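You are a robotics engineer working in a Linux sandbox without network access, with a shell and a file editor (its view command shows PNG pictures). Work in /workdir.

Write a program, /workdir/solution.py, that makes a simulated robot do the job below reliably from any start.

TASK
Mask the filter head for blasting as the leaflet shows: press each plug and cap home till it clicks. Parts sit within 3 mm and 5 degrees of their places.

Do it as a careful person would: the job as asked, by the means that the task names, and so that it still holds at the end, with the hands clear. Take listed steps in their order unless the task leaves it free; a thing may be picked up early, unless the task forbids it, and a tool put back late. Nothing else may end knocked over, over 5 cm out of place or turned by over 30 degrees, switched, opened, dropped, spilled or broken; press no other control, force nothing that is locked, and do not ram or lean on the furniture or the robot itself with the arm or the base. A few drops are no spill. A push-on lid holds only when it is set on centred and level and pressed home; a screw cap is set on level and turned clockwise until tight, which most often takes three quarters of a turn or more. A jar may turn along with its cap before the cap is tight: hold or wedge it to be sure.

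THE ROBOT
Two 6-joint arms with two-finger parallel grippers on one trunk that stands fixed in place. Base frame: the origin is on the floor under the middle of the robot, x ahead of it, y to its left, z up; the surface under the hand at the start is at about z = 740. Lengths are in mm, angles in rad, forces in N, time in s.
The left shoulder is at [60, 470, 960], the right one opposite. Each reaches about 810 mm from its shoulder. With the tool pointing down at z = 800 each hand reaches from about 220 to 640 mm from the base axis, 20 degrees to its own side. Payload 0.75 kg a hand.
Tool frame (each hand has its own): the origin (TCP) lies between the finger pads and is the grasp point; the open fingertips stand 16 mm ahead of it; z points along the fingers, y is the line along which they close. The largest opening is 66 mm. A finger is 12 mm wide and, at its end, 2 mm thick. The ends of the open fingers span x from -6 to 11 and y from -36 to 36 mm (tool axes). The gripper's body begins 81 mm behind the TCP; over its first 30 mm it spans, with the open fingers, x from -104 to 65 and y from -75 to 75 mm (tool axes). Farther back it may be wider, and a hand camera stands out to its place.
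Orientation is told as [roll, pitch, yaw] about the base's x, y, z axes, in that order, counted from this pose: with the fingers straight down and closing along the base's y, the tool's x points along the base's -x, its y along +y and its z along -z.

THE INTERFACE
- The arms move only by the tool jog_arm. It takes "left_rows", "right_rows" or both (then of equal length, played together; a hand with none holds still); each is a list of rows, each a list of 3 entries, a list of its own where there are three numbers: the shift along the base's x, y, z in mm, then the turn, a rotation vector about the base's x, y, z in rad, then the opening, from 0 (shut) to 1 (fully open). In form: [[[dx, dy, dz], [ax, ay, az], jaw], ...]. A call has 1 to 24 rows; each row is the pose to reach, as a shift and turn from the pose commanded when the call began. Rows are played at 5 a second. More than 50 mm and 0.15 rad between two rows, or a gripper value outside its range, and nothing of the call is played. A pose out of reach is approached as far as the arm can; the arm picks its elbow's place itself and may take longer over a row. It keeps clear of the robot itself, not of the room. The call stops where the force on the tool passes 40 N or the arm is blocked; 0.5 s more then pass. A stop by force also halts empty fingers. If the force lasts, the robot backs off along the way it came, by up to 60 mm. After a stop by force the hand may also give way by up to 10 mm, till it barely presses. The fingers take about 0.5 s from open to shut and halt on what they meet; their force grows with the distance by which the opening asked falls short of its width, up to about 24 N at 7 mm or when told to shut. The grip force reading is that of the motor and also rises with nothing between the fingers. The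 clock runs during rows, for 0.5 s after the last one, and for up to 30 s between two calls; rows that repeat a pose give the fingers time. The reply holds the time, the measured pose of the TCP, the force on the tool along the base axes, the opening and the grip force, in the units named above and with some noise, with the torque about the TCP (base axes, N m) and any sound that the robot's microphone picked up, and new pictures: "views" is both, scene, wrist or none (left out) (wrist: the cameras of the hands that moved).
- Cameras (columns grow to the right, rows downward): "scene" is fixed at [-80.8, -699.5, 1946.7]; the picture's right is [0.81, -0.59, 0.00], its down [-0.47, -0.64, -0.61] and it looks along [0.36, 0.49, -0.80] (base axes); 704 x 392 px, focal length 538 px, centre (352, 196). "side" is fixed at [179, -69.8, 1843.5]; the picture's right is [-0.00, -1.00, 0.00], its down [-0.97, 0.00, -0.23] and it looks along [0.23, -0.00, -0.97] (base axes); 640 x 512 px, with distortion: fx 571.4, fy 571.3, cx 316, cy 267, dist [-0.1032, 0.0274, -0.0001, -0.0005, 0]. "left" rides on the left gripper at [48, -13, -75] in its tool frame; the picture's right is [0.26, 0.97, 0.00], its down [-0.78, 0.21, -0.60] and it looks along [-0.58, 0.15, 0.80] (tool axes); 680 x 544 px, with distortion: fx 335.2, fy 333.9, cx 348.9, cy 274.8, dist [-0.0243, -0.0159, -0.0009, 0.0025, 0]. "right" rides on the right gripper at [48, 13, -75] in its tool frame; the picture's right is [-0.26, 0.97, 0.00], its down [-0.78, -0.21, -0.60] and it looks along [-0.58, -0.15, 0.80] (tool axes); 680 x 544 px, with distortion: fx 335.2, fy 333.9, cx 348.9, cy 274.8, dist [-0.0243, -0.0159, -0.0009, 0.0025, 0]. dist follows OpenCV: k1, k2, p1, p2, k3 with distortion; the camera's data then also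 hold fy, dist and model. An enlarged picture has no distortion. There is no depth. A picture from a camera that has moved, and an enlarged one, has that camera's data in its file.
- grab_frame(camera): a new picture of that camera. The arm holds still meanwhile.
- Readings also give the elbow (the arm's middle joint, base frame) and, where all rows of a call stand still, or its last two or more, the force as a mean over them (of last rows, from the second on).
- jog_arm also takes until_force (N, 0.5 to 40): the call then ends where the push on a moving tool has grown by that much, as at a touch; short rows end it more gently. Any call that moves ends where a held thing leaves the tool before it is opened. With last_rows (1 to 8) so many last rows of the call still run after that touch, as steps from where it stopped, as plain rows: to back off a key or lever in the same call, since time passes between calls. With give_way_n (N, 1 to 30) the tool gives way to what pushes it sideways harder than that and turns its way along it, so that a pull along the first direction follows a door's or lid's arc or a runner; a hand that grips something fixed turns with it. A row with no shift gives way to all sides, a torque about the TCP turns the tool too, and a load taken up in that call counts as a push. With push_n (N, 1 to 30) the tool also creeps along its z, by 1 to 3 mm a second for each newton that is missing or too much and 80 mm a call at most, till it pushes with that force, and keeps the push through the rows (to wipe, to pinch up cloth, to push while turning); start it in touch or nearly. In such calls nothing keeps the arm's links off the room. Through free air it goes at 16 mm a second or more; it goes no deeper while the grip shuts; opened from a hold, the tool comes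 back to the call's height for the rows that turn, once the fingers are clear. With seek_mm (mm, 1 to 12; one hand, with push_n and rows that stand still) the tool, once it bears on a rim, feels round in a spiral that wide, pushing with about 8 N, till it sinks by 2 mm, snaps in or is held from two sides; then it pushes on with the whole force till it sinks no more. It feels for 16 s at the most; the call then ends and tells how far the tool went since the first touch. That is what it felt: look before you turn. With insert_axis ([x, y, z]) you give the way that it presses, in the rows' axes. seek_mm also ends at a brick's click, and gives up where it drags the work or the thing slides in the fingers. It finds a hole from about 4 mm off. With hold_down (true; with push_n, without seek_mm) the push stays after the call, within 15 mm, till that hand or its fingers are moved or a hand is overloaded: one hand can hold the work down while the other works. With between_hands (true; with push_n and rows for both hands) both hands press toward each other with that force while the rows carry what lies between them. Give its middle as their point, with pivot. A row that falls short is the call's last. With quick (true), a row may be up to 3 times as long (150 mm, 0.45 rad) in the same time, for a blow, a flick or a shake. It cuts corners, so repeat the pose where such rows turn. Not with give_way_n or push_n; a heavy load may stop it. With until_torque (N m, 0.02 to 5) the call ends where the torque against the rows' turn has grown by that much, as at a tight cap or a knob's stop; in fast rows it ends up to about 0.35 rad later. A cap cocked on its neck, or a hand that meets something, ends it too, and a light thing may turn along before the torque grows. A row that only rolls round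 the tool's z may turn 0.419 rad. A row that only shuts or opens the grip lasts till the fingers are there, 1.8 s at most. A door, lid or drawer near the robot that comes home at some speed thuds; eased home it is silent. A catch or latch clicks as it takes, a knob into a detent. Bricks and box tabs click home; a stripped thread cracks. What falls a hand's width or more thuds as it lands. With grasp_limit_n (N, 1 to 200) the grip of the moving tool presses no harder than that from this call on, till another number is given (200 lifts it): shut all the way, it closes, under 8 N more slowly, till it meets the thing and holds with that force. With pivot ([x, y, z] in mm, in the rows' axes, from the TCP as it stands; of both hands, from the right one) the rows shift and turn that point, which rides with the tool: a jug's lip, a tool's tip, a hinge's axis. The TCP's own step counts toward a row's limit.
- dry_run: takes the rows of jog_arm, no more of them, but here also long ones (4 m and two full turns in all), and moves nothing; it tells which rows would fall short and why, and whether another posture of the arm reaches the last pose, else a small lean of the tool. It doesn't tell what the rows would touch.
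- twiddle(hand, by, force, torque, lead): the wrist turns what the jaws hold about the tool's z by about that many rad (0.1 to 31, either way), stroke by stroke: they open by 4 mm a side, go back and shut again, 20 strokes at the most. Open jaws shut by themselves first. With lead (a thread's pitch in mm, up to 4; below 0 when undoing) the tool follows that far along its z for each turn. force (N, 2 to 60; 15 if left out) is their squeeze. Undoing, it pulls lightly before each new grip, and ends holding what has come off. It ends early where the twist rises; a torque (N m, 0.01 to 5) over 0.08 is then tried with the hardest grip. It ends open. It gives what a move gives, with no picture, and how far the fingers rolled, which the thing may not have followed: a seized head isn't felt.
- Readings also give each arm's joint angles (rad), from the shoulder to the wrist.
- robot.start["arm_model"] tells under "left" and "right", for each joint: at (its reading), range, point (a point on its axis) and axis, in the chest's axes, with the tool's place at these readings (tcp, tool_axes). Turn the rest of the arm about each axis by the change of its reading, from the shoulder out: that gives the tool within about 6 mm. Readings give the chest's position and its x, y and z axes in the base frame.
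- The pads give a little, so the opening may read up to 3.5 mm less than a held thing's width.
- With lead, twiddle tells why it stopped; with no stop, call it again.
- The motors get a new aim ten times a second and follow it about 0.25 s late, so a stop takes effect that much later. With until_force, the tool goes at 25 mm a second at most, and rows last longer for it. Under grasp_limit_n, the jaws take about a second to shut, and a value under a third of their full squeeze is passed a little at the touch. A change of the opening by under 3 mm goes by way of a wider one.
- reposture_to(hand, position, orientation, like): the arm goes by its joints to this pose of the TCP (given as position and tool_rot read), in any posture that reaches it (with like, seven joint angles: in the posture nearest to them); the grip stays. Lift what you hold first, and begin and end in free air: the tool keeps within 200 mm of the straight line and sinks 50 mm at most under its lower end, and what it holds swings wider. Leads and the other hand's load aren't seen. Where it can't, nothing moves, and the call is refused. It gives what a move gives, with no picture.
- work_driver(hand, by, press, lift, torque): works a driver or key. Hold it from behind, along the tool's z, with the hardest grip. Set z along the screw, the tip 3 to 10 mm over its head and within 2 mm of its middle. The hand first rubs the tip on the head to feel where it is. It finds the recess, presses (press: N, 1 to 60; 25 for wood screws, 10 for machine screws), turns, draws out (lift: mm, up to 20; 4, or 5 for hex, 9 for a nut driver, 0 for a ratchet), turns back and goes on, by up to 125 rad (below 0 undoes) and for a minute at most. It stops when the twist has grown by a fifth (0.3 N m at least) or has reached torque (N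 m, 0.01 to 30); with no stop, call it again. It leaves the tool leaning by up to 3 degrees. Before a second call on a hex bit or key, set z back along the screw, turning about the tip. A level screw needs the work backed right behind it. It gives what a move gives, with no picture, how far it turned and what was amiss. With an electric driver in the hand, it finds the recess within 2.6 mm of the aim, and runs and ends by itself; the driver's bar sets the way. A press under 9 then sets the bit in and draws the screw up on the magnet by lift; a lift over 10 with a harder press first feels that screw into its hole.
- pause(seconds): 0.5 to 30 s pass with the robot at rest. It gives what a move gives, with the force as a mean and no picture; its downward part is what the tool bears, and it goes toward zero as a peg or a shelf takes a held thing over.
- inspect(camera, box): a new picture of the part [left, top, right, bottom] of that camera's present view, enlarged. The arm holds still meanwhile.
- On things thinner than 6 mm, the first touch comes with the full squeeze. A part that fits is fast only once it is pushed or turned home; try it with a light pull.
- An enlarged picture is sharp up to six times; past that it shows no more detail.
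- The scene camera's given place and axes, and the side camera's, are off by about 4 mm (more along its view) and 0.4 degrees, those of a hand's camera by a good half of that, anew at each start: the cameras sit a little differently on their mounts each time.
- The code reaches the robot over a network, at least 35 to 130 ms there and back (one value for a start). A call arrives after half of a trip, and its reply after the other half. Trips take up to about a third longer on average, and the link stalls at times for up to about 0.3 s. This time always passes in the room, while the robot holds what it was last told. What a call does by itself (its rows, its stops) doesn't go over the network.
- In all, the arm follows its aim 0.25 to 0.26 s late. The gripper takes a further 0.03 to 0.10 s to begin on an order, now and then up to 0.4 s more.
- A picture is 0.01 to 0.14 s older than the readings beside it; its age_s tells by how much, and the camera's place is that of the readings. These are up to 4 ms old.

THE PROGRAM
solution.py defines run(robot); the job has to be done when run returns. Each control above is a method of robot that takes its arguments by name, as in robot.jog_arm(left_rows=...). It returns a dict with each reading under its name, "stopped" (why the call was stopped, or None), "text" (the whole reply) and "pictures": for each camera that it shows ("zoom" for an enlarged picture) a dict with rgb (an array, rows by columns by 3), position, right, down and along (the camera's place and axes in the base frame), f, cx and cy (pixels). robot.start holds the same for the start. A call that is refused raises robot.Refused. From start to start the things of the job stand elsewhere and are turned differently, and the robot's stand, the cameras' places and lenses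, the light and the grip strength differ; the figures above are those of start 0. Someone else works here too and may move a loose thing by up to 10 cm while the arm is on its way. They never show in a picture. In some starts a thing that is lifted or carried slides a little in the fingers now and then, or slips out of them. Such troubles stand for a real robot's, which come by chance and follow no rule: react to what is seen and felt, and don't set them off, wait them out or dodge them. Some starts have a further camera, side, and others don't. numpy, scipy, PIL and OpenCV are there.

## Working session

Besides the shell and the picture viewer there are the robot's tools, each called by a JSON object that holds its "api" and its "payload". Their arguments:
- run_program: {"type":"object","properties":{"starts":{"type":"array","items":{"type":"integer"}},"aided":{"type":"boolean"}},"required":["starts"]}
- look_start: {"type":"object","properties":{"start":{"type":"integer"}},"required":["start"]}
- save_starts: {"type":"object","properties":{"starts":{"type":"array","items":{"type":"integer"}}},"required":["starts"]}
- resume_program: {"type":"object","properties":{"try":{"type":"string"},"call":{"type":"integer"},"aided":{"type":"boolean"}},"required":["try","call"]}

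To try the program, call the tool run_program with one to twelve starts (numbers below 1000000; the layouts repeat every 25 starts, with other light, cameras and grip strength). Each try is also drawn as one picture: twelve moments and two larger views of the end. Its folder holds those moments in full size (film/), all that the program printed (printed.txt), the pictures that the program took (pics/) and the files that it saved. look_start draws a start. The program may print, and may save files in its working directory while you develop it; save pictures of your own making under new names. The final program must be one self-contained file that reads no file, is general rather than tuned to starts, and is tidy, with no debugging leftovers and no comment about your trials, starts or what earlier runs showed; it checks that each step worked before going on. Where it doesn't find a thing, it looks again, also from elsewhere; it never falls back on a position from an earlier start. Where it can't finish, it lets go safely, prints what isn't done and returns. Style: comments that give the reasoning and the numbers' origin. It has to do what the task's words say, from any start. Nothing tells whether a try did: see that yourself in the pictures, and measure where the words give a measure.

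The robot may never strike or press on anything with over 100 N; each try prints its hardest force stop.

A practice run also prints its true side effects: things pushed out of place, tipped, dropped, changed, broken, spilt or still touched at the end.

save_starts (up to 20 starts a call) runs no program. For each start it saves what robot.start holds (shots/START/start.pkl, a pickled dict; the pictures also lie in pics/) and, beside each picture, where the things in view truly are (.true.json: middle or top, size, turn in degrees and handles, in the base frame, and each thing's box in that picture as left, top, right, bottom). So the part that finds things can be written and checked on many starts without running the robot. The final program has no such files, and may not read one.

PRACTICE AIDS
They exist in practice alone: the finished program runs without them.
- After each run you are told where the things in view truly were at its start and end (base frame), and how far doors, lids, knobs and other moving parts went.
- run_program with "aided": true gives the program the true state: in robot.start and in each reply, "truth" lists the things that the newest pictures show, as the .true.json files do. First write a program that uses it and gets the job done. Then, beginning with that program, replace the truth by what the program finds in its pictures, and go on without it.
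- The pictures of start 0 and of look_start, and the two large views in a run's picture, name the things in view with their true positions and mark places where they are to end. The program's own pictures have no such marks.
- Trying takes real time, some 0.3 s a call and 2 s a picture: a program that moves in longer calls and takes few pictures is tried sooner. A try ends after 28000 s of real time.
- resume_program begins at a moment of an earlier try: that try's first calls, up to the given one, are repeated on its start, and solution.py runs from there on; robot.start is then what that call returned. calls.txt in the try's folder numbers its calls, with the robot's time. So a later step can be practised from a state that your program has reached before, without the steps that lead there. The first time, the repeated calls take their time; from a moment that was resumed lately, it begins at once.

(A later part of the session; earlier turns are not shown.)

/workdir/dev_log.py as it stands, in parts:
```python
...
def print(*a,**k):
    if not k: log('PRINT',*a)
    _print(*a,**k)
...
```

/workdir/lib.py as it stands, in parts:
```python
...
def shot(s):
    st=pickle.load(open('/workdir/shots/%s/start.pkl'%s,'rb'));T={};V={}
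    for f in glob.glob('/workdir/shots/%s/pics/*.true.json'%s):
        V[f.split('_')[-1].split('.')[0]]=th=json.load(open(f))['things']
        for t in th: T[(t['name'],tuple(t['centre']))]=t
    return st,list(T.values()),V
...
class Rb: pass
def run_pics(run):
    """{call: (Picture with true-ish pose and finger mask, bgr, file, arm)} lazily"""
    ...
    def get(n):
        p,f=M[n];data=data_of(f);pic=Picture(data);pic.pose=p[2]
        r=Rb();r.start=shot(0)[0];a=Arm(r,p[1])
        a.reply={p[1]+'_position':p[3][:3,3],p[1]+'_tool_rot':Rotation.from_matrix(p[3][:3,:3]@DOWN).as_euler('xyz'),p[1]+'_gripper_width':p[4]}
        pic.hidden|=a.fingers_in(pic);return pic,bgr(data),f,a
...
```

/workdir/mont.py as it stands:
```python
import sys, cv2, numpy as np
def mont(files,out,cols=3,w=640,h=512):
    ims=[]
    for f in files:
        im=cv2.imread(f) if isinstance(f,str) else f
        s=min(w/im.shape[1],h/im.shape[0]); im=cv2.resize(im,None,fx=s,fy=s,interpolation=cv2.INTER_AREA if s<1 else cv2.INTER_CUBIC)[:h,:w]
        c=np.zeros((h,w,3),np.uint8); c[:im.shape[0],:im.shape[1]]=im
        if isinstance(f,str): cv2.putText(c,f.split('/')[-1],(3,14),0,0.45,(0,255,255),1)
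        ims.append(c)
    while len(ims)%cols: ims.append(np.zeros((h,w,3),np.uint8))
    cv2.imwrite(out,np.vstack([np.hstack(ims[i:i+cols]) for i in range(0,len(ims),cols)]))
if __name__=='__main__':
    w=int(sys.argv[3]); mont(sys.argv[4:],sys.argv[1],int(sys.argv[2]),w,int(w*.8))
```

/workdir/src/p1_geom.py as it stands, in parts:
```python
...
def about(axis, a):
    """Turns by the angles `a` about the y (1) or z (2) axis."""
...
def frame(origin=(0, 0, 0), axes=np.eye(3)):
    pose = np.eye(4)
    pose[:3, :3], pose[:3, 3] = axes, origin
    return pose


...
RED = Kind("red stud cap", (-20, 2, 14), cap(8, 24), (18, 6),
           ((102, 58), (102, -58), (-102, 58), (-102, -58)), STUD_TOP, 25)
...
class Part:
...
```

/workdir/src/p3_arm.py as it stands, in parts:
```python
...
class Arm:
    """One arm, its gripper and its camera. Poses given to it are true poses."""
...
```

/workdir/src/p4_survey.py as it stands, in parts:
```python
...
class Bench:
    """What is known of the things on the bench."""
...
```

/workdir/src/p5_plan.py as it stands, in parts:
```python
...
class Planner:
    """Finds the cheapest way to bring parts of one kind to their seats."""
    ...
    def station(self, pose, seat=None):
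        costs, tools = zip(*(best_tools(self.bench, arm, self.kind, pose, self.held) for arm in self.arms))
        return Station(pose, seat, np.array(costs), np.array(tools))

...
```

```bash
cd /workdir && cat src/p5_plan.py src/p6_job.py dev_log.py stat.sh show.py ed.py
```

```text
# ---------------------------------------------------------------- choosing grasps
# A part keeps its slant in the fingers from pick to place, but it is round, so the
# hand may stand anywhere about its axis at either end.

PAD = np.array([3.5, 0.0, 12.0])  # the fingers toe in, so they grip here, near their tips
SPINS = np.array([frame(axes=about(2, a)) for a in np.arange(0, 360, 10) * DEG])
SET_DOWN = 5.0  # the cost of setting a part down on the way and taking it anew


def grips(kind):
    """The poses that a part can have in the hand, and their costs."""
    # At up to 80 degrees the fingers clear a plug's flange; from 130 they take its shank.
    slants = np.array([s for s in (*range(-170, -80, 10), *range(-80, 80, 5), *range(80, 181, 10))
                       if not (kind.port and 80 < abs(s) < 130)])
    axes = about(1, slants * DEG) @ DOWN
    poses = [frame(PAD - a[:, 2] * kind.grip_z[int(abs(s) > 90)], a) for a, s in zip(axes, slants)]
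    # At about 20 degrees the camera sees best both the part and what lies under it.
    return np.array(poses), np.log1p(((slants - 20) / 25) ** 2)


@dataclass(eq=False)
class Station:
    """A pose of a part: where it is, where it may be set down, or its seat."""
    pose: np.ndarray
    seat: tuple = None
    costs: np.ndarray = None  # of holding it there, by arm and grip
    tools: np.ndarray = None  # the best tool pose for each of these
    left: float = 0.0  # the cost of the rest of the way


@dataclass
class Move:
    cost: float
    arm: Arm
    grasp: np.ndarray  # the tool's pose
    goal: Station


def best_tools(bench, arm, kind, pose, held):
    """For each pose in the hand, the cost and the tool pose with which to hold a part at `pose`."""
    tools = pose @ SPINS @ inv(held)[:, None]
    costs = np.maximum(arm.strain(tools), arm.strain(shifted(tools, UP * 60)))
    possible = np.isfinite(costs) & (tools[..., 2, 2] < 0)
    if possible.any():
        costs[possible] += bench.crowding(tools[possible], kind.opening, place(pose, UP * kind.height / 2))
    costs[~possible] = np.inf
    costs += 0.15 * abs(arm.joints(tools)[..., 3] - arm.angles[3])  # no needless roll of the forearm
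    best = np.arange(len(held)), costs.argmin(1)
    return costs[best], tools[best]


class Planner:
    """Finds the cheapest way to bring parts of one kind to their seats."""

    def __init__(self, bench, arms, kind):
        self.bench, self.arms, self.kind = bench, arms, kind
        self.held, self.grip_costs = grips(kind)
        self.seats = [self.station(bench.home(kind, seat), seat) for seat in bench.open_seats(kind)]
        for seat in self.seats:  # beyond these slants the hand's camera doesn't see the seat
            slants = np.arctan2(-self.held[:, 0, 2], -self.held[:, 2, 2]) / DEG
            seat.costs += ramp(slants, 45, 55) + ramp(slants, 0, -15)

    def station(self, pose, seat=None):
        costs, tools = zip(*(best_tools(self.bench, arm, self.kind, pose, self.held) for arm in self.arms))
        return Station(pose, seat, np.array(costs), np.array(tools))

    def move(self, start, goals, favoured=None):
        bias = np.array([[0.0 if arm is favoured else 0.5] for arm in self.arms])
        costs = np.array([start.costs + self.grip_costs + bias + goal.costs + goal.left for goal in goals])
        goal, arm, grip = np.unravel_index(costs.argmin(), costs.shape)
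        return Move(costs.min(), self.arms[arm], start.tools[arm, grip], goals[goal])

    def pairing(self, parts, favoured):
        """The part and seat to do next; all are paired, so that no part is left a bad seat."""
        starts = [self.station(part.pose) for part in parts]
        costs = np.array([[min(self.move(start, [seat], favoured).cost, 3 * SET_DOWN) + 4 * part.failures
                           for seat in self.seats] for part, start in zip(parts, starts)])
        i, j = min(zip(*linear_sum_assignment(costs)), key=lambda pair: costs[pair])
        return parts[i], self.seats[j].seat

    def route(self, part, seat, favoured):
        """The first move toward a seat. On the way, the part may be set down for the other
        arm to take, or to be turned round and stood up."""
        start, goals = self.station(part.pose), [s for s in self.seats if s.seat == seat]
        direct = self.move(start, goals, favoured)
        if direct.cost < SET_DOWN + 1.5 + start.costs.min() + goals[0].costs.min():
            return direct
        stops = [self.station(pose) for pose in self.bench.stops(part)]
        for onward in (goals, goals + stops):
            for stop in stops:
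                stop.left = SET_DOWN + self.move(stop, onward).cost
        return self.move(start, goals + stops, favoured)



# ---------------------------------------------------------------- the job

CLEAR = BENCH + 70  # a seated plug, the highest thing to pass over, stands 57 mm high
GOOD_PART = 0.5  # share of a part's outline that must fit; a wrong fit gets about half of it


def view_round(pose, kind, margin):
    """Points that frame a part, for an enlarged picture."""
    heights = (-margin, kind.height + margin)
    return place(pose, np.vstack([ring(8) * (kind.radius + margin) + UP * z for z in heights]))


class Job:
    def __init__(self, robot):
        self.robot, self.bench = robot, Bench()
        self.arms = [Arm(robot, side) for side in ("left", "right")]
        self.arm = None  # the one at work; the other is parked
        self.load = self.held = None  # the part in its fingers, and its pose in the tool's frame

    def run(self):
        for arm in self.arms:
            self.attempt(arm.unfold, arm.outlook(0))
        for _ in range(2):
            for kind in KINDS:
                for _ in range(6 + 4 * len(kind.seats)):
                    if self.bench.open_seats(kind) and not self.attempt(self.advance, kind):
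                        self.recover()
            self.attempt(self.park)
            fitted = len(self.bench.done)
            self.attempt(lambda: self.bench.check_seats(self.survey()))
            if len(self.bench.done) == fitted:
                break
        missing = [f"{len(seats)} x {kind.name}" for kind in KINDS if (seats := self.bench.open_seats(kind))]
        print("Not done: " + ", ".join(missing) if missing else "All plugs and caps are home.")

    def attempt(self, step, *args):
        """Take a step; give whether it has worked."""
        try:
            step(*args)
            return True
        except (Trouble, self.robot.Refused) as trouble:
            print(f"After {len(self.bench.done)} parts: {trouble}")
            return False

    def advance(self, kind):
        """Bring one part to its seat, or one stop nearer to it."""
        parts = self.find(kind)
        part, seat = Planner(self.bench, self.arms, kind).pairing(parts, self.arm)
        part.failures += 1  # unless it gets through
        view = None
        for looks in range(5):  # a close look may call for another grasp, and that for another look
            move = Planner(self.bench, self.arms if looks < 3 else [self.arm], kind).route(part, seat, self.arm)
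            if np.isinf(move.cost):
                part.pose = part.pose if looks else frame([*part.middle[:2], BENCH])  # look afresh next time
                raise Trouble(f"there is no way to take the {kind.name} to its seat")
            if view and view.arm is move.arm and (looks > 1 or norm(difference(move.grasp, view.grasp)[3:]) < 0.6):
                break
            self.work_with(move.arm)
            self.examine(part, move.grasp)
            view = move
        if self.bench.seat_of(part):
            self.bench.parts.remove(part)
            self.arm.clicked = False
            self.make_sure(part, self.bench.seat_of(part), move.grasp[:3, :3])
            return
        self.pick(part, move.grasp)
        if move.goal.seat:
            self.fit(seat)
        else:
            self.set_down([move.goal.pose])
        part.failures -= 1

    def recover(self):
        """After a trouble: get clear, put down what is held, and look at everything anew."""
        if self.arm:
            self.attempt(self.rise)
            for _ in range(3):
                if self.load and self.arm.width > 4:
                    self.attempt(self.see_load)
                    self.load.pose = self.arm.pose @ self.held
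                    self.attempt(self.set_down, self.bench.stops(self.load))
            self.load = None
            self.attempt(self.arm.grip, FULL_OPENING)
        self.attempt(self.survey)

    # -- getting about

    def hull(self):
        """Points on the working gripper and its load, in the tool's frame."""
        points = [gripper_points(self.arm.width)]
        if self.load:
            points.append(place(self.held, np.vstack(self.load.kind.pieces)[::6]))
        return np.vstack(points)

    def raised(self, pose):
        return shifted(pose, UP * max(0, CLEAR - place(pose, self.hull())[:, 2].min()))

    def rise(self):
        self.arm.go(self.raised(self.arm.pose))
        if not self.arm.aim_known:
            self.arm.unfold(shifted(self.arm.read, UP * 25))

    def travel(self, pose):
        """Go up, over everything and round the leaflet, and down to a pose."""
        if not self.arm.aim_known:
            self.rise()
        arm, start, end = self.arm, self.raised(self.arm.pose), self.raised(pose)

        def room(poses):
            return self.bench.from_leaflet(place(np.array(poses), self.hull())).min()

        for bow in (0, 40, 80, 140):
            across = [self.raised(p) for p in arm.line(start, end, bow)]
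            if room(across) > min(25, room([start, end]) - 2):
                break
        arm.follow(arm.line(arm.pose, start) + [start] + across + arm.line(end, pose))

    def park(self):
        if self.arm:
            self.travel(self.arm.outlook(0))
        self.arm = None

    def work_with(self, arm):
        if arm is not self.arm:
            self.park()
        self.arm = arm
        if not arm.has_bearings and self.bench.head is not None:
            self.get_bearings()

    def get_bearings(self):
        """Look at the head with the forearm rolled either way; that tells the joints' offsets."""
        arm, bench, known = self.arm, self.bench, self.bench.head
        middle = place(known, UP * PLATE[3])
        views = np.array([frame(middle) @ SPINS @ frame(axes=leaning(0, lean * DEG)) @ frame(-UP * back)
                          for lean in (20, 35, 50, 60, 70) for back in (130, 200, 300, 400, 550)]).reshape(-1, 4, 4)
        views = views[views[:, 2, 3] > CLEAR + 50]
        costs = arm.strain(views) + norm(views[:, :3, 3] - middle, axis=1) / 150
        costs += 20 * bench.crowding(views, FULL_OPENING, middle)
        for roll in (-0.9, 0.9):
            wish = costs + 3 * abs(arm.joints(views)[:, 3] - roll)
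            if np.isfinite(wish.min()):
                self.travel(views[wish.argmin()])
                pic = arm.look()
                if not arm.mount_known:
                    arm.find_mount()
                    pic = arm.look()
                arm.has_bearings |= self.see_head(pic, middle, known)

    # -- looking for things

    def fixed_pictures(self):
        """From the fixed cameras, the steepest first; the parked arms swing out of their way."""
        for arm in self.arms:
            arm.follow([arm.outlook(heading) for heading in np.linspace(0, 85, 13) * DEG])
        pics = [Picture(self.robot.grab_frame(camera=name)["pictures"][name])
                for name in ("scene", "side") if name in self.robot.start["pictures"]]
        for arm in self.arms:
            arm.follow([arm.outlook(heading) for heading in np.linspace(85, 0, 13) * DEG])
        return sorted(pics, key=lambda pic: pic.pose[2, 2])

    def survey(self):
        self.park()
        bench, pics = self.bench, self.fixed_pictures()
        bench.find_leaflet(pics)
        if bench.find_head(pics) or bench.head is not None:
            bench.find_block(pics)
            bench.parts = [part for part in bench.parts if part.examined
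                           or not any(pic.shows(pic.pixels(part.middle)) for pic in pics)]
            for pic in pics:
                bench.note_parts(pic)
        return pics

    def scan(self):
        """Look over the whole bench with the hands' cameras."""
        for arm in self.arms:
            self.work_with(arm)
            arm.opening = FULL_OPENING
            for reach, heading in ((240, 0), (240, 50), (400, 70), (400, 40), (400, 10), (400, -15)):
                self.travel(arm.outlook(heading * DEG, reach))
                pic = arm.look()
                if self.bench.head is not None or self.bench.find_head([pic]):
                    self.bench.note_parts(pic, within=520)

    def find(self, kind):
        """The loose parts of a kind; if none is known, look for them, ever more closely."""
        for look in (None, self.survey, self.scan):
            if look:
                look()
            # A patch of colour far back among the stores is the last to be tried.
            parts = [part for part in self.bench.parts if part.kind is kind
                     and (part.middle[0] < STORES[0] + 95 or part.examined or look == self.scan)]
            if parts:
                return parts
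        self.bench.decoys.clear()  # one of them may be the part after all
        raise Trouble(f"no {kind.name} is found")

    def examine(self, part, grasp):
        """See just where and how a part rests: from a little way behind a grasp, else from higher up."""
        arm, bench, kind = self.arm, self.bench, part.kind
        arm.opening = FULL_OPENING
        steep = frame(grasp[:3, 3], leaning(arm.joints(grasp)[0], 0.8 * angle(grasp[:3, 2], -UP)))
        for pose, backs in ((grasp, (60, 30, 0, 120)), (steep, (130, 160, 190))):
            views = np.array([self.raised(shifted(pose, -back * grasp[:3, 2])) for back in backs])
            costs = arm.strain(views) + bench.crowding(views, FULL_OPENING, part.middle)
            self.travel(views[np.argmin(np.maximum(costs, 3))] if np.isfinite(costs.min()) else self.raised(grasp))
            if self.recognise(part, arm.look()):
                return
        bench.parts.remove(part)
        if not part.examined:
            bench.decoys.append((kind, part.middle))
        raise Trouble(f"the {kind.name} isn't where it was seen")

    def recognise(self, part, pic):
        """Find a part in the hand's picture, within 60 mm of its known place; give whether it is there."""
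        bench, kind = self.bench, part.kind
        others = [p.middle for p in bench.parts if p.kind is kind and p is not part]
        others += [Part(k, bench.home(k, seat)).middle for k, seat in bench.done if k is kind]
        pic.screens = bench.slabs

        def off(uv, point=part.middle):
            return norm(np.cross(point - pic.eye, pic.ray(uv)))

        for uv in sorted(spots(pic, kind), key=off):
            if off(uv) < 60 and all(off(uv) < off(uv, other) + 5 for other in others):
                fit = search_part(pic, kind, bench.grounds(pic, uv, kind))
                if fit.share > GOOD_PART and fit.hits > 35 and bench.from_leaflet(fit.pose[:3, 3]) > -10:
                    part.pose, part.examined = fit.pose, True
                    bench.rest(part, pic.eye)
                    bench.note_parts(pic, within=260)
                    return True
        return False

    def see_head(self, pic, around, known=None):
        """Find the head in the hand's picture; give whether it is about where it was."""
        fit = follow_head(pic, self.bench.head)
        if fit.share < 0.7:
            fit = max(fit, search_head(pic, self.bench.head, around), key=lambda f: f.hits)
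        # Over a corner few edges are in view, and then nearly all of them must fit.
        if fit.hits < 35 or fit.share < np.interp(fit.hits, [35, 150], [0.75, 0.45]):
            return False
        if known is not None and norm((fit.pose - known)[:2, 3]) > 35:
            known = None  # it has been moved since
        self.bench.head = self.arm.correct_by(fit.pose, (1, 0.3 * DEG), known)
        pic.pose = self.arm.pose @ self.arm.mount
        return True

    def see_load(self):
        """Measure how the part sits in the fingers; it may have slid or swung in them."""
        arm, kind = self.arm, self.load.kind
        pic = arm.look(view_round(arm.pose @ self.held, kind, 12))
        fit = follow_part(pic, kind, [arm.pose @ self.held], (5, 0.2))
        if fit.share < 0.75:
            slips = [frame(PAD + slide[[0, 2, 1]], about(1, swing)) @ frame(-PAD)
                     for slide in (0 * UP, *6 * ring(6)) for swing in (0, -0.4, 0.4)]
            fit = follow_part(pic, kind, [arm.pose @ slip @ self.held for slip in slips], (5, 0.2))
        if fit.share < GOOD_PART or arm.width < 4:
            raise Trouble(f"the {kind.name} isn't seen in the fingers")
        self.held = inv(arm.pose) @ fit.pose

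    # -- taking and putting down

    def pick(self, part, grasp):
        arm, kind = self.arm, part.kind
        held = inv(grasp) @ part.pose
        top = place(part.pose, np.vstack(kind.pieces))[:, 2].max()
        hover = UP * (top + 4 - place(grasp, gripper_points(kind.opening))[:, 2].min())
        arm.opening = kind.opening
        self.travel(shifted(grasp, hover + UP * 20))
        arm.alight(shifted(grasp, hover))
        pic = arm.look(view_round(part.pose, kind, 12))
        pic.screens = self.bench.slabs
        fit = follow_part(pic, kind, [shifted(part.pose, off) for off in (0 * UP, *5 * ring(6))], (8, 0.1))
        if fit.share < GOOD_PART or fit.hits < 35:
            raise Trouble(f"the {kind.name} has moved")
        part.pose = fit.pose
        if part.tilt < 5 * DEG and abs(part.pose[2, 3] - BENCH) < 8 and self.bench.in_the_open(part):
            part.pose = arm.correct_by(part.pose, (1.5, 1.2 * DEG))
        grasp = part.pose @ inv(held)
        arm.settle(shifted(grasp, hover), 1.1)
        arm.lower(grasp)
        if norm((arm.pose - grasp)[:3, 3]) > 5:
            raise Trouble(f"the fingers don't get down to the {kind.name}")
        arm.grip(0)
        if arm.width < 4:
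            arm.grip(kind.opening)
            raise Trouble(f"the fingers have missed the {kind.name}")
        self.bench.parts.remove(part)
        self.load, self.held = part, inv(arm.pose) @ part.pose
        self.held[1, 3] = 0  # the fingers centre it
        self.rise()
        self.see_load()

    def holding_at(self, pose, axes):
        """The tool pose, nearest to these axes, that holds the load at a pose."""
        axes = between(axes @ self.held[:3, 2], pose[:3, 2]) @ axes
        return frame(pose[:3, 3] - axes @ self.held[:3, 3], axes)

    def choose(self, poses, preference=0.0):
        """Of these poses for the load, the index and tool pose of the easiest."""
        costs, tools = zip(*(best_tools(self.bench, self.arm, self.load.kind, pose, self.held[None])
                             for pose in poses))
        best = np.argmin(np.ravel(costs) + preference)
        if np.isinf(costs[best][0]):
            raise Trouble(f"as the {self.load.kind.name} sits in the fingers, its place is out of reach")
        return best, tools[best][0]

    def set_down(self, poses):
        arm, part = self.arm, self.load
        _, tool = self.choose(poses, [3 * (1 - pose[2, 2]) for pose in poses])
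        self.travel(shifted(tool, UP * 28))
        arm.settle(shifted(tool, UP * 8), 1.5)
        for height in np.arange(4, -15, -2.0):  # down, until the bench stops the hand
            arm.glide([shifted(tool, UP * height)])
            if arm.pose[2, 3] - tool[2, 3] - height > 2.5:
                break
        arm.glide([shifted(tool, UP * (arm.pose[2, 3] - tool[2, 3]))])
        part.pose = arm.pose @ self.held
        self.bench.parts.append(part)
        self.let_go()
        self.rise()

    def let_go(self):
        kind, self.load = self.load.kind, None
        self.arm.grip(kind.opening)

    # -- fitting

    def approach(self, seat):
        """Carry the load over a seat, this one if it can be; give the seat and the tool's axes."""
        bench, kind = self.bench, self.load.kind
        for _ in range(3):
            seats = bench.open_seats(kind)
            best, tool = self.choose([bench.home(kind, s) for s in seats], [8.0 * (s != seat) for s in seats])
            self.travel(self.raised(tool))
            if self.see_head(self.arm.look(), bench.home(kind, seats[best])[:3, 3]):
                return seats[best], self.choose([bench.home(kind, seats[best])])[1][:3, :3]
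            self.travel(self.arm.outlook(0))  # the head has been moved
            bench.find_head(self.fixed_pictures())
        raise Trouble("the head isn't where it was seen")

    def fit(self, seat):
        """Enter the load into a seat and press it home."""
        arm, bench, part, kind = self.arm, self.bench, self.load, self.load.kind
        seat, axes = self.approach(seat)

        def at(z):
            return self.holding_at(bench.head @ frame([*seat, z]), axes)

        def foot():
            return (inv(bench.head) @ arm.pose @ self.held)[2, 3]

        arm.clicked = False
        for attempt in range(5):
            arm.go(at(kind.entry_z + 25))
            arm.alight(at(kind.entry_z + 6))
            pic = arm.look()
            if not self.see_head(pic, bench.home(kind, seat)[:3, 3]):
                seat, axes = self.approach(seat)
                continue
            seen = follow_part(pic, kind, [arm.pose @ self.held], (2, 0.05), 2)
            if attempt or seen.share < 0.6 or norm((seen.pose - arm.pose @ self.held)[:3, 3]) > 1:
                self.see_load()
            arm.settle(at(kind.entry_z + 4), 0.7)
            arm.glide([at(kind.entry_z + z) for z in (2, 0, -2, -4, -6)])
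            if foot() > kind.entry_z - 3:
                arm.glide([at(foot())], 4, PAD)
            if foot() < kind.entry_z - 3:
                break
        else:
            raise Trouble(f"the {kind.name} doesn't enter its seat")
        self.press(at, foot, kind.home_z, PAD, 14)
        if not arm.clicked:  # before letting go, see that the seat is still under it
            head_seen = self.see_head(arm.look(), bench.home(kind, seat)[:3, 3])
            part.pose = arm.pose @ self.held
            if not head_seen or bench.seat_of(part) != seat:
                raise Trouble("the head has been moved")
        self.let_go()
        self.make_sure(part, seat, axes)

    def press(self, at, foot, home, point, most):
        """Push straight down, ever harder, until it clicks or the fingers slide."""
        arm = self.arm
        while foot() > home + 3 and not arm.clicked:
            before = foot()
            arm.glide([at(before - 2), at(max(before - 4, home))], 1, point)
            if before - foot() < 1.5:
                break
        for push in range(4, most + 1, 2):
            if arm.clicked or foot() < home - 3:
                break
            arm.glide([at(foot())], push, point)
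        arm.glide([at(foot())])

    def make_sure(self, part, seat, axes):
        """See that a part is home. If it hasn't clicked, press on its top with the fingertips."""
        arm, bench, kind = self.arm, self.bench, part.kind
        tip = min(finger(0, 1, 0)[:2], key=lambda corner: (axes @ corner)[2])
        sunk = replace(kind, profile=kind.profile[-2:])  # a port hides its plug's shank

        def at(z):
            return frame(place(bench.head, [*seat, z + kind.height]) - axes @ tip, axes)

        def foot():
            return place(inv(bench.head) @ arm.pose, tip)[2] - kind.height

        for presses in range(4):
            arm.go(at(kind.entry_z + 3))
            pic = arm.look()
            self.see_head(pic, bench.home(kind, seat)[:3, 3])
            home = bench.home(kind, seat)
            fit = max(follow_part(pic, sunk, [home], (3, 0.1)),
                      follow_part(pic, kind, [shifted(home, UP * 6)], (3, 0.1)), key=lambda f: f.share)
            off, tilt = place(inv(home), fit.pose[:3, 3]), angle(fit.pose[:3, 2], home[:3, 2])
            there = fit.share > 0.4 and norm(off[:2]) < 5 and tilt < 15 * DEG
            level = there and norm(off) < 2.7 and tilt < 4.5 * DEG  # the task allows 3 mm and 5 degrees
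            if (level and (arm.clicked or presses > 1)) or (arm.clicked and (presses or not there)):
                bench.done.append((kind, seat))
                return
            if not there or presses == 3:
                break
            arm.grip(0)
            arm.settle(at(kind.home_z + off[2] + 5), 1.0)
            self.press(at, foot, kind.home_z, tip, 24)
        part.pose = fit.pose
        bench.parts.append(part)
        raise Trouble(f"the {kind.name} isn't home")


def run(robot):
    Job(robot).run()


import pickle,traceback,time
np.set_printoptions(precision=1,suppress=True,linewidth=250)
LOG=open('log.txt','w');N=[0]
def fmt(x):
    if isinstance(x,np.ndarray) and x.shape==(4,4): return '<%.1f %.1f %.1f t%.1f>'%(*x[:3,3],angle(x[:3,2],UP)/DEG)
    if isinstance(x,np.ndarray): return ' '.join(str(x).split()) if x.size<7 else '..'
    if isinstance(x,Fit): return 'Fit%s %d %.2f'%(fmt(x.pose),x.hits,x.share)
    if isinstance(x,Part): return x.kind.name[0]+fmt(x.pose)
    if isinstance(x,Kind): return x.name
    if isinstance(x,Arm): return x.side
    if isinstance(x,Move): return 'Move %.1f %s %s q%s -> %s %s'%(x.cost,x.arm.side,fmt(x.grasp),fmt(x.arm.joints(x.grasp)),x.goal.seat,fmt(x.goal.pose))
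    if isinstance(x,(tuple,list)): return '('+' '.join(fmt(y) for y in x[:14])+')'
    if isinstance(x,(float,np.floating)): return '%.1f'%x
    return str(x) if isinstance(x,(str,int,bool,np.integer,np.bool_,type(None))) else '.'
def log(*a): print(N[0],*map(fmt,a),file=LOG,flush=True)
def wrap(owner,name,before=False,args=True,extra=None):
    f=owner[name] if isinstance(owner,dict) else getattr(owner,name)
    def g(*a,**k):
        if before: log('>',name,*(a[1:] if args else ()))
        r=f(*a,**k)
        if not before or extra: log(' ',name,*(a[1:] if args and not before else ()),'=',r,*(extra(*a) if extra else ()))
        return r
    if isinstance(owner,dict): owner[name]=g
    else: setattr(owner,name,g)
for n in('advance','recover','set_down','fit','pick'): wrap(Job,n,True,n!='set_down')
wrap(Job,'survey',extra=lambda j,*a:('head',j.bench.head,'block',j.bench.block,'leaf',j.bench.leaflet,j.bench.parts))
wrap(Job,'scan',extra=lambda j,*a:(j.bench.parts,))
wrap(Job,'get_bearings',extra=lambda j,*a:(j.arm,j.arm.offsets/DEG,j.arm.mount_known,j.bench.head))
wrap(Arm,'lower',args=False,extra=lambda a,p:((a.pose-p)[:3,3],))
_grip=Arm.grip
def grip(a,o,**k):
    p=a.pose;_grip(a,o,**k);log('  grip',float(o),a.width,(a.pose-p)[:3,3])
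Arm.grip=grip
wrap(Job,'see_load',extra=lambda j,*a:(j.held,j.arm.width))
wrap(Job,'press',args=False,extra=lambda j,at,foot,*a:(foot(),j.arm.clicked,PUSH[0]))
wrap(Planner,'route',args=False);wrap(globals(),'follow_part',args=False);wrap(Arm,'alight',args=False)
HF=[None];PUSH=[0]
_fh=follow_head
def follow_head(*a):
    f=_fh(*a)
    if HF[0] is None or f.hits>HF[0].hits: HF[0]=f
    return f
def _hf(*a):
    f,HF[0]=HF[0],None;return f,
wrap(Job,'see_head',args=False,extra=_hf);wrap(Bench,'find_head',args=False,extra=_hf)
_gl=Arm.glide
def glide(self,poses,push=0.,*a):
    if push: PUSH[0]=push
    _gl(self,poses,push,*a)
Arm.glide=glide
class Spy:
    def __init__(s,r): s.r=r;s.start=r.start;s.Refused=r.Refused
    def __getattr__(s,n):
        def f(**k):
            N[0]+=1;r=getattr(s.r,n)(**k)
            if r.get('stopped'): log('STOP',r['stopped'])
            if r.get('heard') and r['heard']!='snap': log('HEARD',str(r['heard']))
            return r
        return f
_print=print
def print(*a,**k):
    if not k: log('PRINT',*a)
    _print(*a,**k)
PICS=[]
_look=Arm.look
def look(self,*a):
    p=_look(self,*a);PICS.append((N[0],self.side,p.pose.copy(),self.pose,self.width));return p
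Arm.look=look
_run=run
def run(robot):
    t=time.time()
    try: _run(Spy(robot))
    except BaseException: log(traceback.format_exc());raise
    finally: pickle.dump(PICS,open('pics.pkl','wb'));log('real s',time.time()-t)
for d in "$@"; do echo "== $d $(tail -1 $d/log.txt)"; grep -E "get_bearings|STOP|HEARD" $d/log.txt | cut -c1-170; echo "press: $(grep ' press ' $d/log.txt | awk '{printf "%s/%s%s ",$5,$7,($6=="True"?"":"!")}')"; done
from lib import *
# show.py cols width run:call,call ...
ims=[]
for a in sys.argv[3:]:
    run,calls=a.split(':');g=run_pics(run)
    for n in calls.split(','):
        im=cv2.imread(g.file(int(n)));cv2.putText(im,f'{run}:{n}',(5,22),0,.7,(0,255,255),2);ims.append(im)
w=int(sys.argv[2]);mont(ims,'v/a.png',int(sys.argv[1]),w,int(w*.8))
import glob
def sub(p,a,b,n=1):
    f=glob.glob(f'/workdir/src/p{p}_*.py')[0] if isinstance(p,int) else p
    s=open(f).read(); assert s.count(a)>=1,(f,a); assert n==0 or s.count(a)==1,(f,'ambiguous',a); open(f,'w').write(s.replace(a,b))
def span(p,a,b,new):
    f=glob.glob(f'/workdir/src/p{p}_*.py')[0];s=open(f).read();i=s.index(a);j=s.index(b,i);open(f,'w').write(s[:i]+new+s[j:])
```

```bash
cd /workdir && cat lib.py; grep -n "" runs/022_start2/log.txt | sed -n '1,12p' | cut -c1-420; echo ...; awk '$1>=310 && $1<=375' runs/022_start2/log.txt | cut -c1-300 | head -90
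```

```text
import pickle,glob,sys,json,time,os
exec(''.join(open(f).read() for f in sorted(glob.glob('/workdir/src/p*.py'))))
from mont import mont
np.set_printoptions(precision=1,suppress=True,linewidth=200)
def data_of(png):
    d=json.load(open(png[:-4]+'.json'));d['rgb']=cv2.imread(png)[...,::-1].copy();return d
def bgr(data):
    pic=Picture(data);rgb=np.asarray(data['rgb'])
    if 'dist' in data: rgb=cv2.undistort(rgb,pic.lens,np.array(data['dist'],float))
    return rgb[...,::-1].copy()
def overlay(im,pic,image,edges,pose,faint=.008,near=1.):
    p,t,s=edges(place(inv(pose),pic.eye));p=place(pose,p);k=(pic.depth(p)>10)&pic.shows(pic.pixels(p));p,t,s=p[k],t[k],s[k]
    if len(p)==0: return im
    n=unit(np.cross(t@pose[:3,:3].T,p-pic.eye)@pic.pose[:3,:2]);o,c=find_edges(image,pic.pixels(p),n,s,max(3,2*near),faint)
    for uv,a,b in zip(pic.pixels(p),o,c): cv2.circle(im,tuple(np.round(uv).astype(int)),1,(255,0,0) if b<.5 else (0,255,0) if abs(a)<near else (0,0,255),-1)
    return im
def shot(s):
    st=pickle.load(open('/workdir/shots/%s/start.pkl'%s,'rb'));T={};V={}
    for f in glob.glob('/workdir/shots/%s/pics/*.true.json'%s):
        V[f.split('_')[-1].split('.')[0]]=th=json.load(open(f))['things']
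        for t in th: T[(t['name'],tuple(t['centre']))]=t
    return st,list(T.values()),V
SHOTS=sorted(int(s) for s in os.listdir('/workdir/shots'))
class Rb: pass
def run_pics(run):
    """{call: (Picture with true-ish pose and finger mask, bgr, file, arm)} lazily"""
    d=f'/workdir/runs/{run}';P=sorted(pickle.load(open(d+'/pics.pkl','rb')),key=lambda p:p[0])
    files=sorted((f for f in glob.glob(d+'/pics/*.png') if not os.path.basename(f).startswith('000') and 'scene' not in f and 'side' not in f),key=lambda f:int(os.path.basename(f).split('_')[0]))
    M={p[0]:(p,f) for p,f in zip(P,files)}
    def get(n):
        p,f=M[n];data=data_of(f);pic=Picture(data);pic.pose=p[2]
        r=Rb();r.start=shot(0)[0];a=Arm(r,p[1])
        a.reply={p[1]+'_position':p[3][:3,3],p[1]+'_tool_rot':Rotation.from_matrix(p[3][:3,:3]@DOWN).as_euler('xyz'),p[1]+'_gripper_width':p[4]}
        pic.hidden|=a.fingers_in(pic);return pic,bgr(data),f,a
    get.calls=sorted(M);get.file=lambda n:M[n][1]
    return get
1:2 > advance yellow spigot cap
2:8   find_head = True Fit<568.0 2.4 732.9 t0.4> 1095 0.96
3:8   survey = (. .) head <567.9 2.4 740.0 t0.0> block <531.7 289.3 740.0 t0.0> leaf <696.0 32.0 740.0 t0.0> (y<478.9 -176.9 740.0 t0.0> b<502.2 458.4 740.0 t0.0> b<311.7 317.2 740.0 t0.0> g<665.0 405.9 740.0 t0.0> g<413.2 159.9 740.0 t0.0> g<392.5 43.2 740.0 t0.0> o<555.6 445.1 740.0 t0.0> o<651.7 161.9 740.0 t0.0> r<703.5 -203.4 740.0 t0.0> r<448.6 -44.3 740.0 t0.0> r<572.3 -238.0 740.0 t0.0> r<631.2 -315.4 740.0 t
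4:8   route = Move 1.3 right <475.2 -175.5 764.8 t145.0> q[ 0.8 0.7 1.6 -0.9 0.7 1.9] -> (0, 0) <567.9 2.4 766.0 t0.0>
5:11   see_head = True Fit<583.8 -27.8 747.7 t2.1> 917 0.84
6:14   see_head = True Fit<563.6 10.5 743.6 t1.2> 841 0.83
7:14   get_bearings = None right [ 0.6 -0.2 0. 1.6 -3. -2. ] True <574.3 3.1 740.5 t0.4>
8:17   follow_part = Fit<490.0 -180.5 739.8 t1.4> 150 0.92
9:17   route = Move 1.0 right <485.8 -176.8 764.4 t140.0> q[ 0.9 0.9 1.4 -0.8 1.1 2.1] -> (0, 0) <574.5 3.1 766.5 t0.4>
10:17 > pick y<489.6 -180.2 740.0 t0.0> <485.8 -176.8 764.4 t140.0>
11:19   alight = [-0.7 -0.8 -2.1]
12:20   follow_part = Fit<489.7 -179.3 740.7 t0.6> 147 0.90
...
313   press = None 25.1 True 6
314   grip 29.0 29.0 [ 0.3 -0.2 -0.5]
316   see_head = True Fit<574.6 0.7 740.0 t0.1> 195 0.84
316   follow_part = Fit<629.9 104.3 763.0 t2.0> 113 0.82
316   follow_part = Fit<629.8 104.4 763.3 t1.4> 112 0.82
316 > advance red stud cap
316   route = Move 0.5 right <571.6 -238.3 770.5 t160.0> q[ 0.4 0.8 1.4 -0.1 0.6 0.1] -> (102, -58) <521.0 -103.7 765.1 t0.1>
322 PRINT After 9 parts: the red stud cap isn't where it was seen
322 > recover
324   grip 66.0 65.4 [0. 0. 0.]
331   find_head = True Fit<567.3 3.0 732.1 t0.5> 422 0.97
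331   survey = (. .) head <567.1 2.9 740.0 t0.0> block <530.4 289.5 740.0 t0.0> leaf <696.0 32.0 740.0 t0.0> (r<702.1 -203.3 740.0 t0.0> r<630.0 -315.3 740.0 t0.0> r<584.5 -309.5 740.0 t0.0>)
331 > advance red stud cap
331   route = Move 0.5 right <583.7 -309.8 770.5 t160.0> q[ 0.3 0.7 1.5 0. 0.6 -0.1] -> (102, -58) <512.4 -100.9 765.0 t0.0>
333   follow_part = Fit<603.2 -308.8 736.5 t2.7> 121 0.90
333   route = Move 0.0 right <600.1 -309.7 770.5 t160.0> q[ 0.3 0.8 1.4 0.1 0.6 -0.2] -> (102, -58) <512.4 -100.9 765.0 t0.0>
333 > pick r<600.8 -309.4 740.0 t0.0> <600.1 -309.7 770.5 t160.0>
335   alight = [-1.4 0.1 -1.7]
336   follow_part = Fit<600.4 -308.7 740.2 t0.7> 123 0.89
337   alight = [ 0.9 -1. -0.8]
338   alight = [0.1 0.4 0.6]
340   lower = None [ 0.6 -0.3 0.6]
341   grip 0.0 14.8 [-0.2 0.7 -0.4]
343   follow_part = Fit<600.2 -308.3 812.3 t0.9> 67 0.76
343   see_load = None <10.2 -0.3 28.8 t159.6> 14.8
343 > fit (102 -58)
345   see_head = True Fit<576.3 2.7 738.6 t0.2> 206 0.89
347   alight = [-0.7 -0.6 -1. ]
348   see_head = True Fit<576.6 3.3 740.2 t0.0> 144 0.91
348   follow_part = Fit<523.7 -101.1 785.6 t0.4> 58 0.79
349   follow_part = Fit<522.3 -102.0 787.7 t1.4> 63 0.87
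349   see_load = None <10.1 -0.2 28.5 t161.3> 14.9
350   alight = [ 0. -0.9 -1.2]
351   alight = [ 0.4 1. -0.7]
352   alight = [-0.6 -0.4 0.8]
359   press = None 25.1 True 6
360   grip 29.0 29.0 [ 0. -0.3 -0.2]
362   see_head = True Fit<577.1 3.0 739.6 t0.1> 249 0.94
362   follow_part = Fit<525.3 -99.7 760.5 t1.4> 108 0.82
362   follow_part = Fit<525.0 -99.9 761.5 t0.4> 107 0.81
363   grip 0.0 0.3 [-0.8 -1.6 -0.4]
364   alight = [ 1.3 -0.8 1.4]
365   alight = [ 0.2 -0.1 0.9]
366   press = None 26.6 True 6
368   see_head = True Fit<576.9 3.3 740.4 t0.4> 171 0.93
368   follow_part = Fit<524.7 -99.6 760.3 t1.7> 113 0.85
368   follow_part = Fit<524.4 -99.8 761.0 t0.7> 111 0.84
368 > advance red stud cap
368   route = Move 0.9 right <642.2 -314.1 769.8 t145.0> q[ 0.4 0.8 1.4 -0.7 0.5 1.1] -> (102, 58) <638.4 -96.6 764.9 t0.2>
370   follow_part = Fit<649.2 -315.2 738.7 t3.5> 124 0.89
370   route = Move 0.9 right <644.5 -314.4 769.8 t145.0> q[ 0.4 0.8 1.4 -0.7 0.5 1. ] -> (102, 58) <638.4 -96.6 764.9 t0.2>
370 > pick r<648.4 -315.0 740.0 t0.0> <644.5 -314.4 769.8 t145.0>
372   alight = [-0.6 0.5 0.1]
373   follow_part = Fit<646.9 -314.7 741.4 t1.1> 126 0.89
374   alight = [-1.4 -0.5 -3.4]
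375   alight = [-0.4 -1.1 -2. ]
```

```bash
cd /workdir && awk '$1>=394 && $1<=430' runs/022_start2/log.txt | cut -c1-300 | head -30; ls runs/022_start2 runs/022_start2/film; python3 show.py 2 600 022_start2:318,322,362,399
```

```text
394   press = None 24.9 True 6
395   grip 29.0 28.9 [-0.1 -0.7 -0.5]
397   see_head = True Fit<576.9 4.0 739.6 t0.2> 152 0.85
397   follow_part = Fit<639.0 -94.9 764.1 t2.1> 110 0.80
397   follow_part = Fit<638.6 -95.0 764.8 t1.0> 104 0.76
397 > advance red stud cap
397   route = Move 3.0 right <706.5 -209.9 768.4 t130.0> q[ 0.3 1.1 1. 1. 0.4 -1.2] -> (-102, -58) <515.2 104.1 764.6 t0.1>
399   follow_part = Fit<718.9 -196.8 740.2 t2.1> 118 0.84
399   route = Move inf left <720.0 -196.1 733.6 t10.0> q[-0.8 1.8 0.2 3. 2. 1.3] -> (-102, -58) <515.2 104.1 764.6 t0.1>
399 PRINT After 11 parts: there is no way to take the red stud cap to its seat
399 > recover
401   grip 66.0 65.9 [0. 0. 0.1]
409   find_head = True Fit<567.0 4.0 730.8 t0.4> 298 0.98
409   survey = (. .) head <566.9 3.8 740.0 t0.0> block <530.4 290.8 740.0 t0.0> leaf <696.0 32.0 740.0 t0.0> (r<718.8 -196.8 740.0 t0.0>)
409 > advance red stud cap
409   route = Move inf left <720.0 -196.1 733.6 t10.0> q[-0.8 1.8 0.2 3. 2. 1.3] -> (-102, -58) <505.7 104.0 765.0 t0.0>
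409 PRINT After 11 parts: there is no way to take the red stud cap to its seat
409 > recover
415   find_head = True Fit<566.9 4.0 730.8 t0.4> 299 0.98
415   survey = (. .) head <566.9 3.8 740.0 t0.0> block <530.4 290.8 740.0 t0.0> leaf <696.0 32.0 740.0 t0.0> (r<718.8 -196.8 740.0 t0.0>)
415 > advance red stud cap
415   route = Move inf left <717.4 -196.8 733.6 t10.0> q[-0.8 1.8 0.2 -3. 2.1 -2.3] -> (-102, -58) <505.7 103.9 765.0 t0.0>
415 PRINT After 11 parts: there is no way to take the red stud cap to its seat
415 > recover
421   find_head = True Fit<567.0 4.0 730.8 t0.4> 299 0.98
421   survey = (. .) head <566.9 3.8 740.0 t0.0> block <530.5 290.9 740.0 t0.0> leaf <696.0 32.0 740.0 t0.0> (r<718.8 -196.8 740.0 t0.0>)
421 > advance red stud cap
421   route = Move inf left <717.4 -196.8 733.6 t10.0> q[-0.8 1.8 0.2 -3. 2.1 -2.3] -> (-102, -58) <505.7 103.9 765.0 t0.0>
421 PRINT After 11 parts: there is no way to take the red stud cap to its seat
421 > recover
runs/022_start2:
calls.txt
film
film.png
log.txt
pics
pics.pkl
printed.txt
solution.py

runs/022_start2/film:
00_0s.png
01_56s.png
02_106s.png
03_176s.png
04_274s.png
05_422s.png
06_640s.png
07_715s.png
08_779s.png
09_844s.png
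10_908s.png
11_962s.pngTraceback (most recent call last):
  File "/workdir/show.py", line 7, in <module>
    im=cv2.imread(g.file(int(n)));cv2.putText(im,f'{run}:{n}',(5,22),0,.7,(0,255,255),2);ims.append(im)
                  ~~~~~~^^^^^^^^
  File "/workdir/lib.py", line 35, in <lambda>
    get.calls=sorted(M);get.file=lambda n:M[n][1]
                                          ~^^^
KeyError: 318
```

```bash
cd /workdir && python3 -c "
from lib import *
print([c for c in run_pics('022_start2').calls if c>310])"; python3 show.py 2 600 022_start2:319,322,362,399
```

```text
[316, 320, 322, 333, 336, 343, 345, 348, 349, 362, 368, 370, 373, 380, 382, 385, 397, 399]Traceback (most recent call last):
  File "/workdir/show.py", line 7, in <module>
    im=cv2.imread(g.file(int(n)));cv2.putText(im,f'{run}:{n}',(5,22),0,.7,(0,255,255),2);ims.append(im)
                  ~~~~~~^^^^^^^^
  File "/workdir/lib.py", line 35, in <lambda>
    get.calls=sorted(M);get.file=lambda n:M[n][1]
                                          ~^^^
KeyError: 319
```

View /workdir/v/a.png

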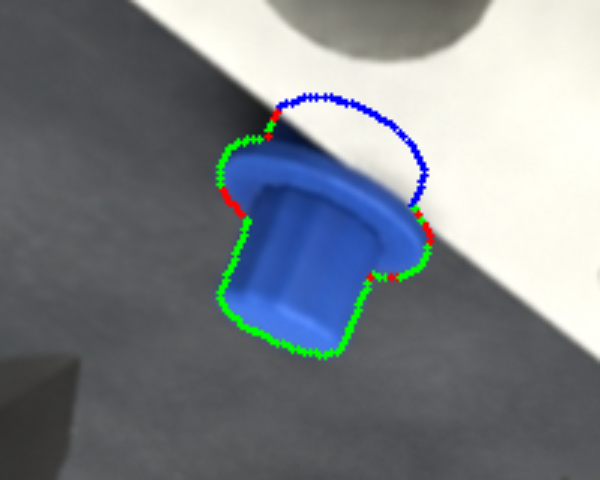

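```bash
cd /workdir && python3 show.py 2 600 022_start2:320,322,362,399
```

```text
(no output)
```

View /workdir/v/a.png

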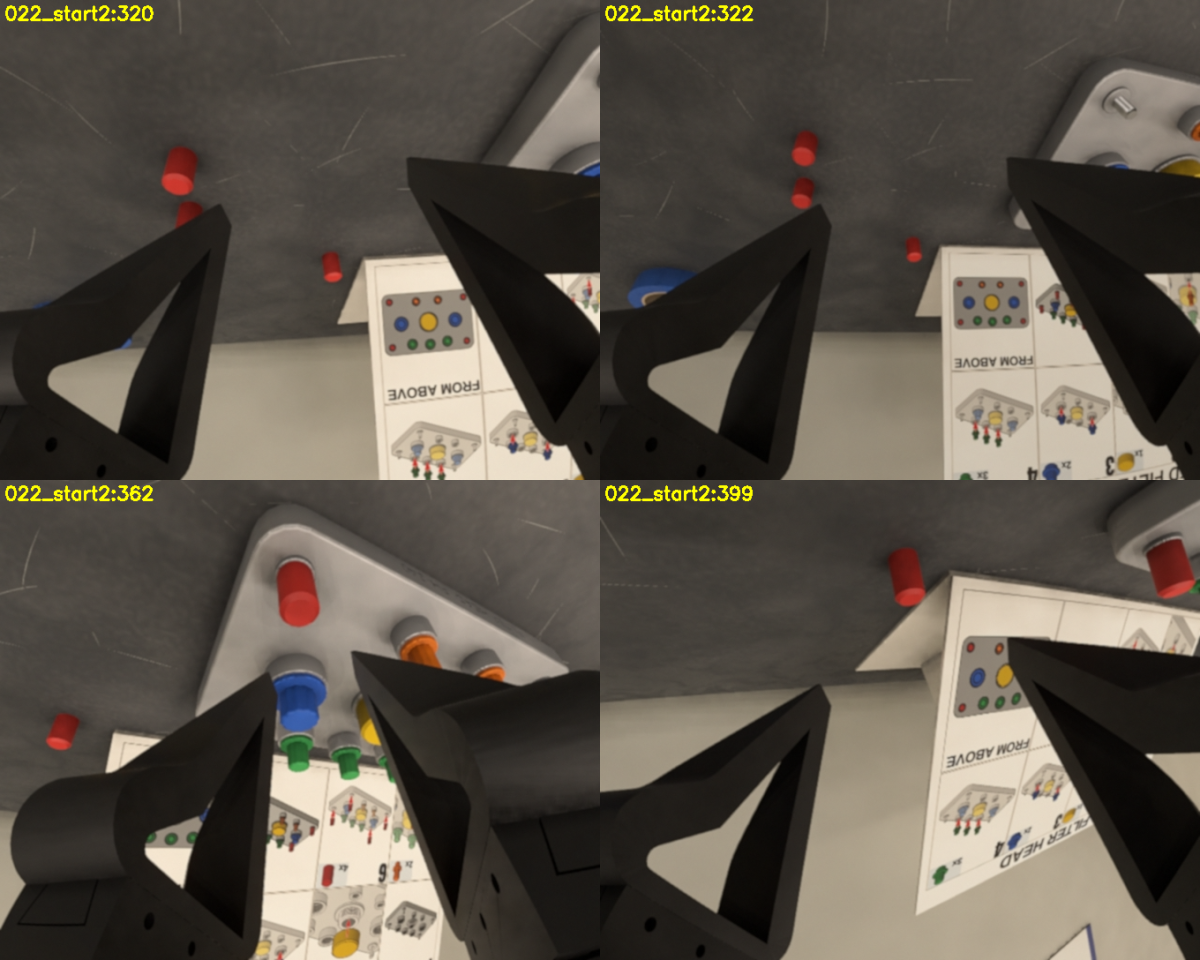

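```bash
cd /workdir && cat > t10.py <<'E'
from lib import *
st,T,V=shot(2)
for t in T:
    if any(k in t['name'] for k in('leaf','head','red','stud')): print(t['name'],t['centre'],t.get('size'),t.get('turn'),t.get('yaw_deg'))
print(T[0].keys())
r=Rb();r.start=st;arms=[Arm(r,s) for s in('left','right')]
b=Bench();b.head=frame([576.9,4,740],about(2,-1.57));b.leaflet=frame([696,32,740])
for lf in ([696,32],[708,32],[713,38],[696,60]):
  b.leaflet=frame([*lf,740]);p=Part(RED,frame([718.8,-196.8,740]));b.parts=[p]
  print(lf,Planner(b,arms,RED).station(p.pose).costs.min())
E
python3 t10.py; cat t4.py
```

```text
filter head [571.0, -8.0, 761.0] [244.0, 156.0, 43.0] None None
red stud cap [576.0, -248.0, 752.0] [16.0, 16.0, 24.0] None None
red stud cap [451.0, -55.0, 752.0] [16.0, 16.0, 24.0] None None
red stud cap [636.0, -326.0, 752.0] [16.0, 16.0, 24.0] None None
red stud cap [708.0, -214.0, 752.0] [16.0, 16.0, 24.0] None None
dict_keys(['name', 'centre', 'size', 'yaw', 'tilt', 'foot_top_z', 'box'])
[696, 32] inf
[708, 32] 15.024062226114534
[713, 38] 1.0784354945327865
[696, 60] 0.6883744792447257
from lib import *
for k in KINDS: print(k.name,[(round(angle(p[:3,2],UP)/DEG),round(p[2,3],1)) for p in k.rests])
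for cams in(('side','scene'),('scene',)):
  E=[];nb=0;LE=[]
  for s in SHOTS[::1 if len(cams)==2 else 2]:
    st,T,V=shot(s);b=Bench();pics=[Picture(st['pictures'][c]) for c in cams];pics.sort(key=lambda p:p.pose[2,2])
    b.find_leaflet(pics)
    if not b.find_head(pics): print(s,'no head');continue
    b.find_block(pics)
    for p in pics:b.note_parts(p)
    msg=[]
    for t in T:
        c=np.array(t['centre'])
        if t['name']=='filter head':
            if norm(b.head[:2,3]-c[:2])>20 or abs((np.arctan2(b.head[1,0],b.head[0,0])/DEG-t['yaw']+180)%360-180)>4: msg+=['HEAD']
        if t['name']=='plug block':
            if b.block is None: nb+=1
            elif norm(b.block[:2,3]-c[:2])>25: msg+=['block',b.block[:2,3]-c[:2]]
        if 'leaflet' in t['name'] and b.leaflet is not None: LE.append([*(place(b.leaflet,[96,0,0])-c)[:2],np.arctan2(b.leaflet[1,0],b.leaflet[0,0])/DEG-t['yaw']-90])
    P=list(b.parts);vis={(t['name'],tuple(t['centre'])) for c in cams for t in V[c]}
    for t in T:
        k=[k for k in KINDS if k.name.split()[0]==t['name'].split()[0]]
        if not k:continue
        c=np.array(t['centre']);m=[p for p in P if p.kind is k[0] and norm(p.middle-c)<45]
        if m: p=min(m,key=lambda p:norm(p.middle-c));P.remove(p);E.append(norm((p.middle-c)[:2]))
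        elif (t['name'],tuple(t['centre'])) in vis: msg+=['miss',t['name'][0],c[:2]]
    for p in P: msg+=['extra',p.kind.name[0],p.middle[:2].round()]
    if b.leaflet is None: msg+=['noleaflet']
    if msg:print(s,*msg)
  print(cams,np.percentile(E,[50,90,99]),'noblock',nb,len(LE),np.mean(LE,0),np.std(LE,0))
```

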